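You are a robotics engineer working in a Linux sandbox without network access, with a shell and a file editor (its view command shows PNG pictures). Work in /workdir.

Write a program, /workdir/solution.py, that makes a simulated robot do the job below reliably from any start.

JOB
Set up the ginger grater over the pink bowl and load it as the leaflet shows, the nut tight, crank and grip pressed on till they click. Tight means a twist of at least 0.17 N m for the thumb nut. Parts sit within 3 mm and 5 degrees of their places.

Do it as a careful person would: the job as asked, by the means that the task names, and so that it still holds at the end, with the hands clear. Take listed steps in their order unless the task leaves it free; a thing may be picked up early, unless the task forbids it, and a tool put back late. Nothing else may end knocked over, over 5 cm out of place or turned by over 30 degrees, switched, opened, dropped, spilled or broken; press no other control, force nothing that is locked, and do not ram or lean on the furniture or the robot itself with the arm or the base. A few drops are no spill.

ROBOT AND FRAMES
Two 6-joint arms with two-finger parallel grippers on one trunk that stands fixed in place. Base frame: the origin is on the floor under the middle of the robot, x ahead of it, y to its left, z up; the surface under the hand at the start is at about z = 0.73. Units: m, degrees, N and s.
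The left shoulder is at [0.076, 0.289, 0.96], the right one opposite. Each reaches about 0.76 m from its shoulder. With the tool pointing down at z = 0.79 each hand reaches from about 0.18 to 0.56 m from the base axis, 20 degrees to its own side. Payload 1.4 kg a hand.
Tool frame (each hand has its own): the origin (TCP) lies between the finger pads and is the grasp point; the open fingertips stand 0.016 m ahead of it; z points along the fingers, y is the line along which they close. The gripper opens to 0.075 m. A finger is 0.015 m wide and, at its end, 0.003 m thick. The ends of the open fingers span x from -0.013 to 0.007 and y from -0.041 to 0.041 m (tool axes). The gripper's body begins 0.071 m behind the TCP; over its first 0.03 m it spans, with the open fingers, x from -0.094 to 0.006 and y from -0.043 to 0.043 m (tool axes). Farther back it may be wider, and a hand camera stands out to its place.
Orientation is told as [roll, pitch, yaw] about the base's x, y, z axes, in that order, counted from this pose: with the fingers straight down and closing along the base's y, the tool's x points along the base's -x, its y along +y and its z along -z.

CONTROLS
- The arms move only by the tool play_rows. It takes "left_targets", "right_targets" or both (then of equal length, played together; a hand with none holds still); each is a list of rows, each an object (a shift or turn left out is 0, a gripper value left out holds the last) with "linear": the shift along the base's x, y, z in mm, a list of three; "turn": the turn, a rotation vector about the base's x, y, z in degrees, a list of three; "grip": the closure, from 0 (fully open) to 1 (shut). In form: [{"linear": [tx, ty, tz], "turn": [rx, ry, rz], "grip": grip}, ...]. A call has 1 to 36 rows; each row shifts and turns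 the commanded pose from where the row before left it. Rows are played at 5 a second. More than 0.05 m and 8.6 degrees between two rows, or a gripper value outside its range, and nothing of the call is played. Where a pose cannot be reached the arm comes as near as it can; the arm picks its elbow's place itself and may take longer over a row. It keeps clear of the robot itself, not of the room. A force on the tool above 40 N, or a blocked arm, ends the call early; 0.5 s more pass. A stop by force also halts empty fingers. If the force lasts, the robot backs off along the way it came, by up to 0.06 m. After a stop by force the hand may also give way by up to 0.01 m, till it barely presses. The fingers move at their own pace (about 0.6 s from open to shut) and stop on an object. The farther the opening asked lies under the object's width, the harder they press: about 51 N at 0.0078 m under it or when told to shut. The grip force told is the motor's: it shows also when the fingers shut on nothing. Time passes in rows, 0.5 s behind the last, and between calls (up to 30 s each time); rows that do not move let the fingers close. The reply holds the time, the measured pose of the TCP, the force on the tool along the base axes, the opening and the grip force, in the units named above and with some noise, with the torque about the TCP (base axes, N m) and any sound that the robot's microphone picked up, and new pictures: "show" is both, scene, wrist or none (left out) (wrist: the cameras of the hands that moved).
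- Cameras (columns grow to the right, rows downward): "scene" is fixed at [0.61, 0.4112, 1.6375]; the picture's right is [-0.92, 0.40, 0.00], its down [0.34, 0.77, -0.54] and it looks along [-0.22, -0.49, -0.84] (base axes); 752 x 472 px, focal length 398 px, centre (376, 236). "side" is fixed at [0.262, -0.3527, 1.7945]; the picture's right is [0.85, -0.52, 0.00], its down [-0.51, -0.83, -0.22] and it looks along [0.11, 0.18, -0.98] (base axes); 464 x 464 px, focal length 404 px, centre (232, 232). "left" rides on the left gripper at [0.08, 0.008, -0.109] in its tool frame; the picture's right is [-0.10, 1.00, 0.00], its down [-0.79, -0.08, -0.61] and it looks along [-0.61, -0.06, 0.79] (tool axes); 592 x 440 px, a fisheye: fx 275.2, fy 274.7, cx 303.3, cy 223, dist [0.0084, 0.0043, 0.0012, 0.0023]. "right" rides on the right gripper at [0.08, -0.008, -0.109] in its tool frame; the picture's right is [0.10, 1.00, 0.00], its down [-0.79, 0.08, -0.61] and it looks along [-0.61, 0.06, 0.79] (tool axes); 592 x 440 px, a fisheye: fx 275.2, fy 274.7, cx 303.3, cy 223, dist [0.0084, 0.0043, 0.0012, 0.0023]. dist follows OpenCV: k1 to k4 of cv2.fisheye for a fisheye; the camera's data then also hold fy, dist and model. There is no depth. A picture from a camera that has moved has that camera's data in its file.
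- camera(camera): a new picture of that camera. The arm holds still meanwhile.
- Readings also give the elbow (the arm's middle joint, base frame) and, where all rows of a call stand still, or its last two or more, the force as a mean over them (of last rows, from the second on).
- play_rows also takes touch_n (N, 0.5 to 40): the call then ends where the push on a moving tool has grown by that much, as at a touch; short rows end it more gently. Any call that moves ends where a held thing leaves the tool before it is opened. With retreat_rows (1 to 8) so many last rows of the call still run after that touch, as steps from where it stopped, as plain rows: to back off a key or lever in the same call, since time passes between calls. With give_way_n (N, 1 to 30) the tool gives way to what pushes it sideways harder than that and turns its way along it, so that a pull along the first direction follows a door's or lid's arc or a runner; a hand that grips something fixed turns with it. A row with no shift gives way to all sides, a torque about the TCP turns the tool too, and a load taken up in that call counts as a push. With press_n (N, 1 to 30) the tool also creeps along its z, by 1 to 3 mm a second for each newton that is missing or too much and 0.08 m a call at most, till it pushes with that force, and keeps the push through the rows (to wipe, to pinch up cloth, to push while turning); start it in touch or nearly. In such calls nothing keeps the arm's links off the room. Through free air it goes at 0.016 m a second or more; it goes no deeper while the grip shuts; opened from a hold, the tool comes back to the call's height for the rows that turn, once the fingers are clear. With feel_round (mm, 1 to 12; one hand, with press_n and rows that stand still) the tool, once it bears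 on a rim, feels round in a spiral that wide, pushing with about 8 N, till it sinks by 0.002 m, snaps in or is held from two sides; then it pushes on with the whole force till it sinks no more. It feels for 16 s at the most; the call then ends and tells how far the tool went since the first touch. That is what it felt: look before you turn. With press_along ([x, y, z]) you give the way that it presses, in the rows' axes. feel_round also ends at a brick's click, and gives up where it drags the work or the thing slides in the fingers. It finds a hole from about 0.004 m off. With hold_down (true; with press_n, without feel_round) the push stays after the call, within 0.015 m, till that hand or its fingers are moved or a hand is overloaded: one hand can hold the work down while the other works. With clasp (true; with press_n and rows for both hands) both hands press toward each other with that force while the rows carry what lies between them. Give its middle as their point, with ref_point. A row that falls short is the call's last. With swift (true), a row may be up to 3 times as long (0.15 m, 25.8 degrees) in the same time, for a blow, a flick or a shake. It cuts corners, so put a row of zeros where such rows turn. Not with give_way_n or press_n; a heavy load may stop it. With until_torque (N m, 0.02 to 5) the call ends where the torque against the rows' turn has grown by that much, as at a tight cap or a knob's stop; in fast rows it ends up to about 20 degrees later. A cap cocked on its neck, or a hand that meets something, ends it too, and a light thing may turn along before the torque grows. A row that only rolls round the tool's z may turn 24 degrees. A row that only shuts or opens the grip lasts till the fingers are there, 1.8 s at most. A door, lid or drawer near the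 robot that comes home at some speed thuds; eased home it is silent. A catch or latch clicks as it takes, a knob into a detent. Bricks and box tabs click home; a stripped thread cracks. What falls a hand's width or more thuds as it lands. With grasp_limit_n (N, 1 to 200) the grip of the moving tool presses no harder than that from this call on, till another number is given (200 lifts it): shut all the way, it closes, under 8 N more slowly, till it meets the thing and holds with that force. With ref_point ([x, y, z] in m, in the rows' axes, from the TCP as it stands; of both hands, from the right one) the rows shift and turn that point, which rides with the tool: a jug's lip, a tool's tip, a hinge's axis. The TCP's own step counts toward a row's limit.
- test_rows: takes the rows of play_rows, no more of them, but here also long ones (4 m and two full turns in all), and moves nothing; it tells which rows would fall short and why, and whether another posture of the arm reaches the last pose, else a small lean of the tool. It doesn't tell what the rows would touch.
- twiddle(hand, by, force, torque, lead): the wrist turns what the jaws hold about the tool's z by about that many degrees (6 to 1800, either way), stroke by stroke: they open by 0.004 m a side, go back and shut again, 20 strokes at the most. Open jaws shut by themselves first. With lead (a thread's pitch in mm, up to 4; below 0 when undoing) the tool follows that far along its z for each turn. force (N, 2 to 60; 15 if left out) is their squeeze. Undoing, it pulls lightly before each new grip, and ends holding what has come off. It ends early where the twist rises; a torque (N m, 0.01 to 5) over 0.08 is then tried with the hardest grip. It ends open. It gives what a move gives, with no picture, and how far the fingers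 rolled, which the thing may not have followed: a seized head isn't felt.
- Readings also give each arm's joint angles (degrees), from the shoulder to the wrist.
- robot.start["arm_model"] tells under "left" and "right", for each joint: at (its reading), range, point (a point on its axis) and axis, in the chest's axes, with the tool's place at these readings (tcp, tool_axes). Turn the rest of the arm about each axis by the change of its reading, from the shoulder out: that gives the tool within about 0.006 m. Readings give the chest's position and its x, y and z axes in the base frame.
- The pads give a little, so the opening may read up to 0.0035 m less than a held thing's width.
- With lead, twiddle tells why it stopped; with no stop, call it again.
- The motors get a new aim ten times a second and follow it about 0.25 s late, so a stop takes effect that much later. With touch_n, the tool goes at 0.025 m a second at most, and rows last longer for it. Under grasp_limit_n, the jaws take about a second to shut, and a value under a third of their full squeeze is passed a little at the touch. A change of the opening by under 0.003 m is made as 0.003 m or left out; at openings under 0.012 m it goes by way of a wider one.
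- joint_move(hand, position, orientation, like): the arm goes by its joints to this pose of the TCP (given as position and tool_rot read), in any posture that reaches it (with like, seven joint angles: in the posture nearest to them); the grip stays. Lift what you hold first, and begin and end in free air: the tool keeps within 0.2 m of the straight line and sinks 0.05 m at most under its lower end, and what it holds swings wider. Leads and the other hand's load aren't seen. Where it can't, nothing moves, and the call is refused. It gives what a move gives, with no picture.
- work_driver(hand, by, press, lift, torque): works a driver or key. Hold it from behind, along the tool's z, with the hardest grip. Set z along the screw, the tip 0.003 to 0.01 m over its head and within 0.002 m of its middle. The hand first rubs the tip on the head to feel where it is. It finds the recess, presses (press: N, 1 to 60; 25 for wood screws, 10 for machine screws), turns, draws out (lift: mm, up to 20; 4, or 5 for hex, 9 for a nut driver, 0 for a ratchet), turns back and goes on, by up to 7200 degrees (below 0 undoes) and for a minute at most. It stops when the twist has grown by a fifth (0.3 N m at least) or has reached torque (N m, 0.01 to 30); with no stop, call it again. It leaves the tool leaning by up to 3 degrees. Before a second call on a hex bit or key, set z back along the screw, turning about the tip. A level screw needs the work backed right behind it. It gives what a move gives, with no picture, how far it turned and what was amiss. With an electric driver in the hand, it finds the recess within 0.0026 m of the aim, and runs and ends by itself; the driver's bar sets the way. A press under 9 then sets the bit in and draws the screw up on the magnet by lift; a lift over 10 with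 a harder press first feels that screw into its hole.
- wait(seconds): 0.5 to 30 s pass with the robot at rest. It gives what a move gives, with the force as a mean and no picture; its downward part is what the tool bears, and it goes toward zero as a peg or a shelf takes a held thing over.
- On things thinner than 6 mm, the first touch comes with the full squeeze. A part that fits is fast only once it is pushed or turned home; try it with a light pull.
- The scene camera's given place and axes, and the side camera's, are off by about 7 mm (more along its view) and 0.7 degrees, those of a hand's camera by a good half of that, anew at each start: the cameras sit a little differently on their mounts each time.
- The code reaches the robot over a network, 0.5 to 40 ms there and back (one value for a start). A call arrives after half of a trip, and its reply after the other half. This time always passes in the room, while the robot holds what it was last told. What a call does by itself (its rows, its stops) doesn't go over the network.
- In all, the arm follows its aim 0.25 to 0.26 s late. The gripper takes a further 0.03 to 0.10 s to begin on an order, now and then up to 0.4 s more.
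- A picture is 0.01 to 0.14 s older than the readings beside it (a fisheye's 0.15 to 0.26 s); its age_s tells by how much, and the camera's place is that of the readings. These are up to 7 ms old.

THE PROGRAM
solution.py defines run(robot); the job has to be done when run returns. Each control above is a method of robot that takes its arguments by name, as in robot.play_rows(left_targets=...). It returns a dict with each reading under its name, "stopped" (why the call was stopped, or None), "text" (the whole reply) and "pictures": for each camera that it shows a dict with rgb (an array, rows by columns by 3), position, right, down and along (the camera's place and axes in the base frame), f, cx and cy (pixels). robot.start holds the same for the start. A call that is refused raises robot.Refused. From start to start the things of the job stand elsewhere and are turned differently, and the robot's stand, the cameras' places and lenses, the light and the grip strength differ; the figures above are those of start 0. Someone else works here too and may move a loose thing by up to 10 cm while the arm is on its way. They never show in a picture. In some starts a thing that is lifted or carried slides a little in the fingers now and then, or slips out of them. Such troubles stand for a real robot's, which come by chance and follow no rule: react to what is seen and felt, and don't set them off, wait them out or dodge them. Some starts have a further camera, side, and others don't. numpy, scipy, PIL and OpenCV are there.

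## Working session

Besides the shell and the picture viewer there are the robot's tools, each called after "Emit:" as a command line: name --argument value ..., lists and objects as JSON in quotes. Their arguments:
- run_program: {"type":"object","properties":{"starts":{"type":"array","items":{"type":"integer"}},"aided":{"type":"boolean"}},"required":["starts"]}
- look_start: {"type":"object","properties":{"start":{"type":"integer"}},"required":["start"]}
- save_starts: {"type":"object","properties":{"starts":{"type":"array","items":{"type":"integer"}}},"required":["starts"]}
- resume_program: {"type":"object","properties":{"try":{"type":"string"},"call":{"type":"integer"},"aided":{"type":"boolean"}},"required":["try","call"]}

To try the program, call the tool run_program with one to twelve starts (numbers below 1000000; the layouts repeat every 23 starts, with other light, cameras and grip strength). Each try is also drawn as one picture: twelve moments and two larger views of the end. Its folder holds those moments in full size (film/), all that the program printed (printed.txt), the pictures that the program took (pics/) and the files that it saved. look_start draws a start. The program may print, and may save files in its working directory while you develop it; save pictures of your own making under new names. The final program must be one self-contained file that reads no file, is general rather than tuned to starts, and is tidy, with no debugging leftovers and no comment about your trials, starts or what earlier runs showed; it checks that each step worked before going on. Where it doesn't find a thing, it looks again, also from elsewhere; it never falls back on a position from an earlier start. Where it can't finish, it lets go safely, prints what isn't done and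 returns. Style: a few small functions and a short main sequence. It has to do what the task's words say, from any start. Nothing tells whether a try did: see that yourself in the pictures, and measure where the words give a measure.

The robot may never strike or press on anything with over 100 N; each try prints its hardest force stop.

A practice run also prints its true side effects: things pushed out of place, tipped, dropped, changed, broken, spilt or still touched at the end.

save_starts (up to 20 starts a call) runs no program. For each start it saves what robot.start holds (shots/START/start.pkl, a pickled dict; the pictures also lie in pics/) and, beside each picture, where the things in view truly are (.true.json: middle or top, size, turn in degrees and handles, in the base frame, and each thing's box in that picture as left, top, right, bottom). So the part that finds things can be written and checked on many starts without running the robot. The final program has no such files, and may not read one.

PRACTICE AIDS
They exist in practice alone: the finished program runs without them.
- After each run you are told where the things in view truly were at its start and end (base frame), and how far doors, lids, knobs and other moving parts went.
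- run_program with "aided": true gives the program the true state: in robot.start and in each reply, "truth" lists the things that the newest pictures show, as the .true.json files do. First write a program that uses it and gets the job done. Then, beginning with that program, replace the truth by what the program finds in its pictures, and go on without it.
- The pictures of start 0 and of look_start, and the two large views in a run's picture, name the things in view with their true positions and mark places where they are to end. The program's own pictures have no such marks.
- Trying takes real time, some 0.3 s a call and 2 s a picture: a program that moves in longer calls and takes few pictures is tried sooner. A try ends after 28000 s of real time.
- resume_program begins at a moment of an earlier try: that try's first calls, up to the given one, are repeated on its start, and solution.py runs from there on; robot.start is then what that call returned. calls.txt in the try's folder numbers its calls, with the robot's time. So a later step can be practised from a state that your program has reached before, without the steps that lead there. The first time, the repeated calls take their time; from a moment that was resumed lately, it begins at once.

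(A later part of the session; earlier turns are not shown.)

Emit:
run_program --starts '[160,161,162,163,164,165,166,167,168,169,170,171]' --aided false

```text
start 160: the program ran to its end; ended at 1816 s after 1253 calls; force stops 0; side effects: none; picture: runs/071_start160/film.png
truly, at the start (base frame, m): grater base middle [0.512, 0.019, 0.745], turned 115.0 degrees; catch bowl middle [0.529, 0.32, 0.76], turned -81.0 degrees; grater column middle [0.424, -0.284, 0.765], turned -122.0 degrees; drum housing middle [0.665, -0.446, 0.778], turned 174.0 degrees; grating drum middle [0.365, 0.291, 0.764], turned 58.0 degrees; feed hopper middle [0.661, -0.12, 0.758], turned -95.0 degrees; ginger chunk middle [0.395, 0.491, 0.748], turned -21.0 degrees; ginger chunk middle [0.685, 0.235, 0.748], turned -59.0 degrees; pusher middle [0.62, -0.231, 0.764], turned -101.0 degrees; thumb nut middle [0.558, -0.224, 0.739], turned -71.0 degrees; grater crank middle [0.341, 0.05, 0.74], turned 153.0 degrees; crank grip middle [0.559, -0.386, 0.742], turned 102.0 degrees; drum cradle middle [0.37, 0.299, 0.742], turned -122.0 degrees
truly, at the end (base frame, m): grater base middle [0.432, -0.046, 0.745], turned -119.0 degrees; catch bowl middle [0.451, -0.012, 0.774], turned -130.0 degrees; grater column middle [0.392, -0.093, 0.779], turned -119.0 degrees; drum housing middle [0.404, -0.093, 0.844], turned -116.0 degrees; grating drum middle [0.406, -0.09, 0.847], turned 154.0 degrees; feed hopper middle [0.406, -0.092, 0.907], turned -116.0 degrees; ginger chunk middle [0.4, -0.103, 0.89], turned 164.0 degrees; ginger chunk middle [0.413, -0.078, 0.89], turned 167.0 degrees; pusher middle [0.407, -0.091, 0.942], turned -116.0 degrees; thumb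 nut middle [0.357, -0.073, 0.76], turned -50.0 degrees; grater crank middle [0.377, -0.142, 0.821], turned 156.0 degrees; crank grip middle [0.368, -0.155, 0.793], turned -26.0 degrees; drum cradle middle [0.37, 0.299, 0.742], turned -123.0 degrees
housing: the housing is not where it was
The grater is set up and loaded.

start 161: the program ran to its end; ended at 1638 s after 1185 calls; force stops 0; side effects: none; picture: runs/071_start161/film.png
truly, at the start (base frame, m): grater base middle [0.462, -0.01, 0.745], turned 8.0 degrees; catch bowl middle [0.605, 0.185, 0.76], turned 108.0 degrees; grater column middle [0.667, -0.059, 0.765], turned -173.0 degrees; drum housing middle [0.602, -0.198, 0.778], turned -95.0 degrees; grating drum middle [0.365, 0.166, 0.764], turned 98.0 degrees; feed hopper middle [0.52, -0.355, 0.758], turned 180.0 degrees; ginger chunk middle [0.449, 0.218, 0.748], turned 70.0 degrees; ginger chunk middle [0.487, 0.151, 0.748], turned -65.0 degrees; pusher middle [0.552, -0.424, 0.764], turned 57.0 degrees; thumb nut middle [0.477, -0.558, 0.739], turned -2.0 degrees; grater crank middle [0.435, -0.243, 0.74], turned 63.0 degrees; crank grip middle [0.386, -0.411, 0.742], turned 21.0 degrees; drum cradle middle [0.363, 0.175, 0.742], turned -82.0 degrees
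truly, at the end (base frame, m): grater base middle [0.421, -0.035, 0.745], turned -108.0 degrees; catch bowl middle [0.433, 0.002, 0.774], turned 104.0 degrees; grater column middle [0.392, -0.088, 0.779], turned -108.0 degrees; drum housing middle [0.403, -0.087, 0.844], turned -106.0 degrees; grating drum middle [0.405, -0.083, 0.847], turned 164.0 degrees; feed hopper middle [0.404, -0.085, 0.907], turned -105.0 degrees; ginger chunk middle [0.4, -0.096, 0.89], turned -63.0 degrees; ginger chunk middle [0.406, -0.072, 0.89], turned -35.0 degrees; pusher middle [0.403, -0.084, 0.943], turned 75.0 degrees; thumb nut middle [0.353, -0.076, 0.76], turned -159.0 degrees; grater crank middle [0.387, -0.141, 0.821], turned 167.0 degrees; crank grip middle [0.382, -0.155, 0.792], turned -16.0 degrees; drum cradle middle [0.363, 0.175, 0.742], turned -83.0 degrees
The grater is set up and loaded.

start 162: the program ran to its end; ended at 1391 s after 1065 calls; force stops 0; side effects: none; picture: runs/071_start162/film.png
truly, at the start (base frame, m): grater base middle [0.328, 0.068, 0.745], turned -91.0 degrees; catch bowl middle [0.542, 0.296, 0.76], turned -111.0 degrees; grater column middle [0.499, 0.0, 0.765], turned 173.0 degrees; drum housing middle [0.602, 0.147, 0.778], turned -72.0 degrees; grating drum middle [0.388, 0.37, 0.764], turned 106.0 degrees; feed hopper middle [0.587, 0.056, 0.758], turned 167.0 degrees; ginger chunk middle [0.372, 0.26, 0.748], turned 57.0 degrees; ginger chunk middle [0.338, 0.213, 0.748], turned -18.0 degrees; pusher middle [0.375, -0.201, 0.764], turned 138.0 degrees; thumb nut middle [0.479, -0.201, 0.739], turned 25.0 degrees; grater crank middle [0.426, -0.129, 0.74], turned 17.0 degrees; crank grip middle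 [0.427, -0.364, 0.742], turned 41.0 degrees; drum cradle middle [0.386, 0.379, 0.742], turned -74.0 degrees
truly, at the end (base frame, m): grater base middle [0.328, 0.068, 0.745], turned -91.0 degrees; catch bowl middle [0.329, 0.107, 0.774], turned -148.0 degrees; grater column middle [0.315, 0.007, 0.779], turned -91.0 degrees; drum housing middle [0.326, 0.012, 0.844], turned -91.0 degrees; grating drum middle [0.326, 0.016, 0.847], turned 179.0 degrees; feed hopper middle [0.326, 0.014, 0.907], turned 89.0 degrees; ginger chunk middle [0.325, 0.0, 0.89], turned 124.0 degrees; ginger chunk middle [0.328, 0.025, 0.89], turned 71.0 degrees; pusher middle [0.326, 0.015, 0.943], turned -91.0 degrees; thumb nut middle [0.275, 0.009, 0.76], turned -65.0 degrees; grater crank middle [0.323, -0.044, 0.821], turned -179.0 degrees; crank grip middle [0.321, -0.06, 0.792], turned -1.0 degrees; drum cradle middle [0.385, 0.379, 0.742], turned -74.0 degrees
thumb nut: the fingers did not close on the nut
The grater is set up and loaded.

start 163: the program ran to its end; ended at 1936 s after 1081 calls; force stops 0; side effects: none; picture: runs/071_start163/film.png
truly, at the start (base frame, m): grater base middle [0.379, -0.07, 0.745], turned 27.0 degrees; catch bowl middle [0.437, 0.233, 0.76], turned -100.0 degrees; grater column middle [0.257, -0.237, 0.765], turned -119.0 degrees; drum housing middle [0.543, -0.248, 0.778], turned -6.0 degrees; grating drum middle [0.272, 0.166, 0.764], turned 106.0 degrees; feed hopper middle [0.442, -0.223, 0.758], turned -167.0 degrees; ginger chunk middle [0.439, 0.099, 0.748], turned 0.0 degrees; ginger chunk middle [0.582, 0.279, 0.748], turned 178.0 degrees; pusher middle [0.284, -0.338, 0.764], turned -4.0 degrees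; thumb nut middle [0.583, -0.423, 0.739], turned -5.0 degrees; grater crank middle [0.412, -0.394, 0.74], turned -87.0 degrees; crank grip middle [0.342, -0.457, 0.742], turned 38.0 degrees; drum cradle middle [0.269, 0.175, 0.742], turned -74.0 degrees
truly, at the end (base frame, m): grater base middle [0.375, -0.028, 0.745], turned -110.0 degrees; catch bowl middle [0.389, 0.008, 0.774], turned -137.0 degrees; grater column middle [0.344, -0.081, 0.779], turned -110.0 degrees; drum housing middle [0.537, 0.081, 0.779], turned -67.0 degrees; grating drum middle [0.539, 0.085, 0.781], turned -158.0 degrees; feed hopper middle [0.366, -0.236, 0.758], turned -174.0 degrees; ginger chunk middle [0.439, 0.099, 0.748], turned 0.0 degrees; ginger chunk middle [0.582, 0.279, 0.748], turned 178.0 degrees; pusher middle [0.284, -0.338, 0.764], turned -4.0 degrees; thumb nut middle [0.306, -0.067, 0.76], turned -33.0 degrees; grater crank middle [0.412, -0.394, 0.74], turned -87.0 degrees; crank grip middle [0.342, -0.457, 0.742], turned 38.0 degrees; drum cradle middle [0.269, 0.175, 0.742], turned -74.0 degrees
drum: the robot was in its own way
drum: the drum is not where it was
drum: the left arm was held up
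drum: not found: drum
drum: not found: drum
drum: not found: drum
drum: not found: drum
drum: not found: drum
Not done: drum, crank, grip, letting the crank hang, hopper, first ginger, second ginger, pusher

start 164: the program ran to its end; ended at 1926 s after 1454 calls; force stops 0; side effects: none; picture: runs/071_start164/film.png
truly, at the start (base frame, m): grater base middle [0.529, -0.121, 0.745], turned 172.0 degrees; catch bowl middle [0.545, 0.14, 0.76], turned 159.0 degrees; grater column middle [0.351, -0.222, 0.765], turned -10.0 degrees; drum housing middle [0.627, -0.306, 0.778], turned -30.0 degrees; grating drum middle [0.386, 0.141, 0.764], turned 77.0 degrees; feed hopper middle [0.5, -0.604, 0.758], turned -133.0 degrees; ginger chunk middle [0.359, 0.024, 0.748], turned -36.0 degrees; ginger chunk middle [0.405, 0.314, 0.748], turned 85.0 degrees; pusher middle [0.37, -0.46, 0.764], turned 171.0 degrees; thumb nut middle [0.66, -0.492, 0.739], turned 47.0 degrees; grater crank middle [0.492, -0.318, 0.74], turned 137.0 degrees; crank grip middle [0.553, -0.474, 0.742], turned 151.0 degrees; drum cradle middle [0.389, 0.15, 0.742], turned -103.0 degrees
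truly, at the end (base frame, m): grater base middle [0.441, -0.091, 0.745], turned -107.0 degrees; catch bowl middle [0.452, -0.055, 0.774], turned 135.0 degrees; grater column middle [0.412, -0.145, 0.779], turned -107.0 degrees; drum housing middle [0.424, -0.143, 0.844], turned -105.0 degrees; grating drum middle [0.425, -0.14, 0.847], turned 165.0 degrees; feed hopper middle [0.424, -0.141, 0.907], turned -104.0 degrees; ginger chunk middle [0.428, -0.126, 0.89], turned 49.0 degrees; ginger chunk middle [0.421, -0.151, 0.89], turned -45.0 degrees; pusher middle [0.423, -0.14, 0.943], turned -104.0 degrees; thumb nut middle [0.373, -0.133, 0.76], turned 78.0 degrees; grater crank middle [0.408, -0.197, 0.821], turned 168.0 degrees; crank grip middle [0.403, -0.212, 0.792], turned -15.0 degrees; drum cradle middle [0.388, 0.15, 0.742], turned -103.0 degrees
column: the column slipped out of the fingers
column: the column slipped out of the fingers
column: the column lies the other way round
The grater is set up and loaded.

start 165: the program ran to its end; ended at 1533 s after 1114 calls; force stops 0; side effects: none; picture: runs/071_start165/film.png
truly, at the start (base frame, m): grater base middle [0.313, -0.03, 0.745], turned -119.0 degrees; catch bowl middle [0.525, 0.181, 0.76], turned 91.0 degrees; grater column middle [0.273, -0.187, 0.765], turned -87.0 degrees; drum housing middle [0.522, 0.016, 0.778], turned 54.0 degrees; grating drum middle [0.253, 0.185, 0.764], turned 74.0 degrees; feed hopper middle [0.323, -0.243, 0.758], turned -174.0 degrees; ginger chunk middle [0.393, 0.32, 0.748], turned -78.0 degrees; ginger chunk middle [0.438, 0.276, 0.748], turned -18.0 degrees; pusher middle [0.31, -0.551, 0.764], turned 28.0 degrees; thumb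 nut middle [0.457, -0.171, 0.739], turned 135.0 degrees; grater crank middle [0.338, -0.396, 0.74], turned -134.0 degrees; crank grip middle [0.243, -0.423, 0.742], turned 104.0 degrees; drum cradle middle [0.256, 0.194, 0.742], turned -106.0 degrees; leaflet middle [0.717, -0.062, 0.863], turned -90.0 degrees
truly, at the end (base frame, m): grater base middle [0.376, 0.024, 0.745], turned -111.0 degrees; catch bowl middle [0.39, 0.059, 0.774], turned 68.0 degrees; grater column middle [0.345, -0.029, 0.779], turned -110.0 degrees; drum housing middle [0.357, -0.028, 0.844], turned -109.0 degrees; grating drum middle [0.358, -0.025, 0.847], turned 161.0 degrees; feed hopper middle [0.358, -0.026, 0.907], turned -108.0 degrees; ginger chunk middle [0.355, -0.037, 0.89], turned -38.0 degrees; ginger chunk middle [0.362, -0.01, 0.89], turned -66.0 degrees; pusher middle [0.358, -0.025, 0.943], turned 72.0 degrees; thumb nut middle [0.307, -0.014, 0.76], turned 70.0 degrees; grater crank middle [0.337, -0.081, 0.821], turned 164.0 degrees; crank grip middle [0.33, -0.095, 0.792], turned -19.0 degrees; drum cradle middle [0.256, 0.194, 0.742], turned -107.0 degrees
The grater is set up and loaded.

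start 166: the program ran to its end; ended at 1589 s after 1166 calls; force stops 0; side effects: none; picture: runs/071_start166/film.png
truly, at the start (base frame, m): grater base middle [0.484, 0.081, 0.745], turned -74.0 degrees; catch bowl middle [0.608, 0.302, 0.76], turned -179.0 degrees; grater column middle [0.44, -0.235, 0.765], turned 93.0 degrees; drum housing middle [0.57, -0.096, 0.778], turned 96.0 degrees; grating drum middle [0.299, 0.235, 0.764], turned 72.0 degrees; feed hopper middle [0.544, -0.316, 0.758], turned 24.0 degrees; ginger chunk middle [0.501, 0.393, 0.748], turned -23.0 degrees; ginger chunk middle [0.502, 0.467, 0.748], turned -40.0 degrees; pusher middle [0.399, -0.318, 0.764], turned 129.0 degrees; thumb nut middle [0.396, -0.148, 0.739], turned 133.0 degrees; grater crank middle [0.463, -0.488, 0.74], turned 180.0 degrees; crank grip middle [0.311, 0.006, 0.742], turned -39.0 degrees; drum cradle middle [0.302, 0.244, 0.742], turned -108.0 degrees
truly, at the end (base frame, m): grater base middle [0.438, 0.063, 0.745], turned -98.0 degrees; catch bowl middle [0.444, 0.1, 0.774], turned 160.0 degrees; grater column middle [0.418, 0.005, 0.779], turned -98.0 degrees; drum housing middle [0.43, 0.009, 0.844], turned -98.0 degrees; grating drum middle [0.43, 0.012, 0.847], turned 172.0 degrees; feed hopper middle [0.43, 0.01, 0.907], turned 82.0 degrees; ginger chunk middle [0.426, -0.006, 0.89], turned -48.0 degrees; ginger chunk middle [0.43, 0.022, 0.89], turned 177.0 degrees; pusher middle [0.43, 0.011, 0.943], turned -98.0 degrees; thumb nut middle [0.378, 0.011, 0.76], turned -142.0 degrees; grater crank middle [0.42, -0.047, 0.821], turned 174.0 degrees; crank grip middle [0.416, -0.063, 0.792], turned -8.0 degrees;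 drum cradle middle [0.302, 0.244, 0.742], turned -107.0 degrees
thumb nut: the nut is not where it was
The grater is set up and loaded.

start 167: the program ran to its end; ended at 1716 s after 1303 calls; force stops 0; side effects: none; picture: runs/071_start167/film.png
truly, at the start (base frame, m): grater base middle [0.476, 0.113, 0.745], turned -11.0 degrees; catch bowl middle [0.338, 0.487, 0.76], turned -154.0 degrees; grater column middle [0.385, -0.218, 0.765], turned 4.0 degrees; drum housing middle [0.374, -0.34, 0.778], turned 30.0 degrees; grating drum middle [0.304, 0.282, 0.764], turned 76.0 degrees; feed hopper middle [0.512, -0.069, 0.758], turned 171.0 degrees; ginger chunk middle [0.486, 0.411, 0.748], turned -59.0 degrees; ginger chunk middle [0.47, 0.503, 0.748], turned 117.0 degrees; pusher middle [0.598, -0.305, 0.764], turned -84.0 degrees; thumb nut middle [0.504, -0.327, 0.739], turned -168.0 degrees; grater crank middle [0.3, -0.219, 0.74], turned 91.0 degrees; crank grip middle [0.486, -0.259, 0.742], turned 105.0 degrees; drum cradle middle [0.306, 0.291, 0.742], turned -104.0 degrees
truly, at the end (base frame, m): grater base middle [0.349, 0.082, 0.745], turned -96.0 degrees; catch bowl middle [0.354, 0.12, 0.774], turned 151.0 degrees; grater column middle [0.331, 0.023, 0.779], turned -96.0 degrees; drum housing middle [0.342, 0.028, 0.844], turned -93.0 degrees; grating drum middle [0.342, 0.031, 0.847], turned 177.0 degrees; feed hopper middle [0.342, 0.03, 0.907], turned 87.0 degrees; ginger chunk middle [0.341, 0.015, 0.89], turned -78.0 degrees; ginger chunk middle [0.343, 0.04, 0.89], turned 84.0 degrees; pusher middle [0.341, 0.03, 0.943], turned -93.0 degrees; thumb nut middle [0.291, 0.028, 0.76], turned -60.0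 degrees; grater crank middle [0.338, -0.029, 0.821], turned 179.0 degrees; crank grip middle [0.336, -0.044, 0.792], turned -3.0 degrees; drum cradle middle [0.306, 0.291, 0.742], turned -104.0 degrees
thumb nut: the nut is not where it was
The grater is set up and loaded.

start 168: the program ran to its end; ended at 686 s after 264 calls; force stops 0; side effects: none; picture: runs/071_start168/film.png
truly, at the start (base frame, m): grater base middle [0.459, -0.043, 0.745], turned -14.0 degrees; catch bowl middle [0.614, 0.207, 0.76], turned 103.0 degrees; grater column middle [0.574, -0.334, 0.765], turned 63.0 degrees; drum housing middle [0.453, -0.223, 0.778], turned -177.0 degrees; grating drum middle [0.462, 0.228, 0.764], turned 114.0 degrees; feed hopper middle [0.448, -0.32, 0.758], turned -63.0 degrees; ginger chunk middle [0.571, 0.427, 0.748], turned -55.0 degrees; ginger chunk middle [0.553, 0.324, 0.748], turned -95.0 degrees; pusher middle [0.492, -0.523, 0.764], turned -57.0 degrees; thumb nut middle [0.516, -0.416, 0.739], turned -106.0 degrees; grater crank middle [0.425, -0.419, 0.74], turned 21.0 degrees; crank grip middle [0.366, -0.302, 0.742], turned -84.0 degrees; drum cradle middle [0.458, 0.237, 0.742], turned -66.0 degrees
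truly, at the end (base frame, m): grater base middle [0.429, 0.048, 0.745], turned -110.0 degrees; catch bowl middle [0.443, 0.084, 0.775], turned 71.0 degrees; grater column middle [0.533, -0.022, 0.752], turned -12.0 degrees; drum housing middle [0.454, -0.227, 0.778], turned 171.0 degrees; grating drum middle [0.462, 0.228, 0.764], turned 114.0 degrees; feed hopper middle [0.448, -0.32, 0.758], turned -63.0 degrees; ginger chunk middle [0.571, 0.427, 0.748], turned -55.0 degrees; ginger chunk middle [0.553, 0.324, 0.748], turned -95.0 degrees; pusher middle [0.492, -0.523, 0.764], turned -57.0 degrees; thumb nut middle [0.516, -0.416, 0.739], turned -106.0 degrees; grater crank middle [0.425, -0.419, 0.74], turned 21.0 degrees; crank grip middle [0.366, -0.302, 0.742], turned -84.0 degrees; drum cradle middle [0.458, 0.237, 0.742], turned -66.0 degrees
column: the column slipped out of the fingers
column: no grasp suits the column
column: the column is not where it was
column: no grasp suits the column
column: no grasp suits the column
column: no grasp suits the column
column: the column is not where it was
column: no grasp suits the column
Not done: column, thumb nut, housing, drum, crank, grip, letting the crank hang, hopper, first ginger, second ginger, pusher

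start 169: the program ran to its end; ended at 2195 s after 1476 calls; force stops 0; side effects: none; picture: runs/071_start169/film.png
truly, at the start (base frame, m): grater base middle [0.587, -0.201, 0.745], turned 44.0 degrees; catch bowl middle [0.609, 0.03, 0.76], turned 10.0 degrees; grater column middle [0.339, -0.213, 0.765], turned 9.0 degrees; drum housing middle [0.402, -0.359, 0.778], turned 102.0 degrees; grating drum middle [0.48, 0.032, 0.764], turned 94.0 degrees; feed hopper middle [0.7, -0.464, 0.758], turned -158.0 degrees; ginger chunk middle [0.439, 0.221, 0.748], turned -153.0 degrees; ginger chunk middle [0.377, 0.117, 0.748], turned 81.0 degrees; pusher middle [0.403, -0.55, 0.764], turned -24.0 degrees; thumb nut middle [0.421, -0.181, 0.739], turned 103.0 degrees; grater crank middle [0.509, -0.415, 0.74], turned 88.0 degrees; crank grip middle [0.418, -0.476, 0.742], turned -151.0 degrees; drum cradle middle [0.48, 0.042, 0.742], turned -86.0 degrees
truly, at the end (base frame, m): grater base middle [0.36, -0.105, 0.746], turned -124.0 degrees; catch bowl middle [0.381, -0.073, 0.775], turned 3.0 degrees; grater column middle [0.315, -0.148, 0.778], turned -124.0 degrees; drum housing middle [0.326, -0.149, 0.844], turned -125.0 degrees; grating drum middle [0.328, -0.147, 0.846], turned 145.0 degrees; feed hopper middle [0.325, -0.148, 0.906], turned -125.0 degrees; ginger chunk middle [0.33, -0.14, 0.889], turned -120.0 degrees; ginger chunk middle [0.316, -0.16, 0.889], turned 31.0 degrees; pusher middle [0.324, -0.146, 0.942], turned 55.0 degrees; thumb nut middle [0.283, -0.125, 0.759], turned 154.0 degrees; grater crank middle [0.293, -0.195, 0.82], turned 131.0 degrees; crank grip middle [0.283, -0.207, 0.791], turned -34.0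 degrees
setting the base in reach: the right hand met something
The grater is set up and loaded.

start 170: the program ran to its end; ended at 2142 s after 1397 calls; force stops 0; side effects: none; picture: runs/071_start170/film.png
truly, at the start (base frame, m): grater base middle [0.479, 0.054, 0.745], turned 15.0 degrees; catch bowl middle [0.552, 0.291, 0.76], turned 167.0 degrees; grater column middle [0.687, 0.073, 0.765], turned 140.0 degrees; drum housing middle [0.507, -0.124, 0.778], turned 38.0 degrees; grating drum middle [0.422, 0.237, 0.764], turned 95.0 degrees; feed hopper middle [0.644, -0.088, 0.758], turned 83.0 degrees; ginger chunk middle [0.665, 0.273, 0.748], turned 76.0 degrees; ginger chunk middle [0.672, 0.339, 0.748], turned -54.0 degrees; pusher middle [0.399, -0.319, 0.764], turned 121.0 degrees; thumb nut middle [0.468, -0.216, 0.739], turned -148.0 degrees; grater crank middle [0.774, -0.304, 0.74], turned 92.0 degrees; crank grip middle [0.555, -0.297, 0.742], turned -34.0 degrees; drum cradle middle [0.421, 0.247, 0.742], turned -85.0 degrees
truly, at the end (base frame, m): grater base middle [0.411, 0.044, 0.745], turned -96.0 degrees; catch bowl middle [0.416, 0.082, 0.774], turned 137.0 degrees; grater column middle [0.394, -0.014, 0.779], turned -96.0 degrees; drum housing middle [0.406, -0.01, 0.844], turned -96.0 degrees; grating drum middle [0.406, -0.007, 0.847], turned 174.0 degrees; feed hopper middle [0.406, -0.009, 0.907], turned 84.0 degrees; ginger chunk middle [0.407, 0.007, 0.89], turned -5.0 degrees; ginger chunk middle [0.404, -0.019, 0.89], turned -44.0 degrees; pusher middle [0.407, -0.008, 0.942], turned -96.0 degrees; thumb nut middle [0.354, -0.01, 0.76], turned 24.0 degrees; grater crank middle [0.398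, -0.066, 0.821], turned 177.0 degrees; crank grip middle [0.393, -0.082, 0.793], turned -6.0 degrees; drum cradle middle [0.421, 0.246, 0.742], turned -85.0 degrees
setting the base in reach: the housing slipped out of the fingers
The grater is set up and loaded.

start 171: the program ran to its end; ended at 1611 s after 1146 calls; force stops 0; side effects: none; picture: runs/071_start171/film.png
truly, at the start (base frame, m): grater base middle [0.395, -0.021, 0.745], turned -157.0 degrees; catch bowl middle [0.499, 0.242, 0.76], turned -25.0 degrees; grater column middle [0.303, -0.242, 0.765], turned -80.0 degrees; drum housing middle [0.618, -0.141, 0.778], turned 103.0 degrees; grating drum middle [0.287, 0.225, 0.764], turned 85.0 degrees; feed hopper middle [0.483, -0.268, 0.758], turned -103.0 degrees; ginger chunk middle [0.441, 0.409, 0.748], turned 66.0 degrees; ginger chunk middle [0.487, 0.125, 0.748], turned -175.0 degrees; pusher middle [0.632, -0.25, 0.764], turned -51.0 degrees; thumb nut middle [0.287, -0.461, 0.739], turned -97.0 degrees; grater crank middle [0.608, -0.412, 0.74], turned -92.0 degrees; crank grip middle [0.584, -0.04, 0.742], turned 80.0 degrees; drum cradle middle [0.288, 0.235, 0.742], turned -95.0 degrees
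truly, at the end (base frame, m): grater base middle [0.42, -0.038, 0.745], turned -109.0 degrees; catch bowl middle [0.433, -0.002, 0.774], turned -63.0 degrees; grater column middle [0.389, -0.091, 0.779], turned -109.0 degrees; drum housing middle [0.401, -0.09, 0.844], turned -108.0 degrees; grating drum middle [0.402, -0.086, 0.847], turned 161.0 degrees; feed hopper middle [0.402, -0.088, 0.907], turned -108.0 degrees; ginger chunk middle [0.397, -0.102, 0.89], turned -115.0 degrees; ginger chunk middle [0.404, -0.077, 0.89], turned -114.0 degrees; pusher middle [0.401, -0.087, 0.943], turned -108.0 degrees; thumb nut middle [0.351, -0.078, 0.76], turned -110.0 degrees; grater crank middle [0.382, -0.142, 0.821], turned 164.0 degrees; crank grip middle [0.375, -0.157, 0.792], turned -19.0 degrees; drum cradle middle [0.288, 0.235, 0.742], turned -95.0 degrees
thumb nut: the nut is not where it was
The grater is set up and loaded.
```

```bash
cd /workdir; cp -r src old/src_071; cp solution.py old/solution_071.py; ls runs/071_start163 runs/071_start163/film; ls runs/071_start163/pics | wc -l; grep -n "meet\|stopped" runs/071_start163/calls.txt | head; head -c 600 runs/071_start163/calls.txt
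```

```text
runs/071_start163:
calls.txt
film
film.png
pics
printed.txt
solution.py

runs/071_start163/film:
00_0s.png
01_82s.png
02_127s.png
03_215s.png
04_306s.png
05_483s.png
06_668s.png
07_963s.png
08_1129s.png
09_1393s.png
10_1629s.png
11_1936s.png
550
1 3.8 s play_rows
2 3.9 s camera
3 5.7 s play_rows
4 5.7 s camera
5 7.7 s play_rows
6 7.7 s camera
7 14.5 s play_rows
8 14.5 s camera
9 18.0 s play_rows
10 18.1 s camera
11 28.7 s play_rows
12 28.7 s camera
13 38.1 s play_rows
14 39.9 s play_rows
15 40.0 s camera
16 49.6 s play_rows
17 49.7 s camera
18 58.9 s play_rows
19 59.0 s camera
20 74.2 s play_rows
21 74.2 s camera
22 82.4 s play_rows
23 84.5 s play_rows
24 86.2 s play_rows
25 86.2 s camera
26 88.2 s play_rows
27 88.2 s camera
28 89.5 s play_rows
29 89.5 s camera
30 90.4 s play_rows
31 91.7 s play_rows
32 95.1 s play_rows
33 96.6 s play
```

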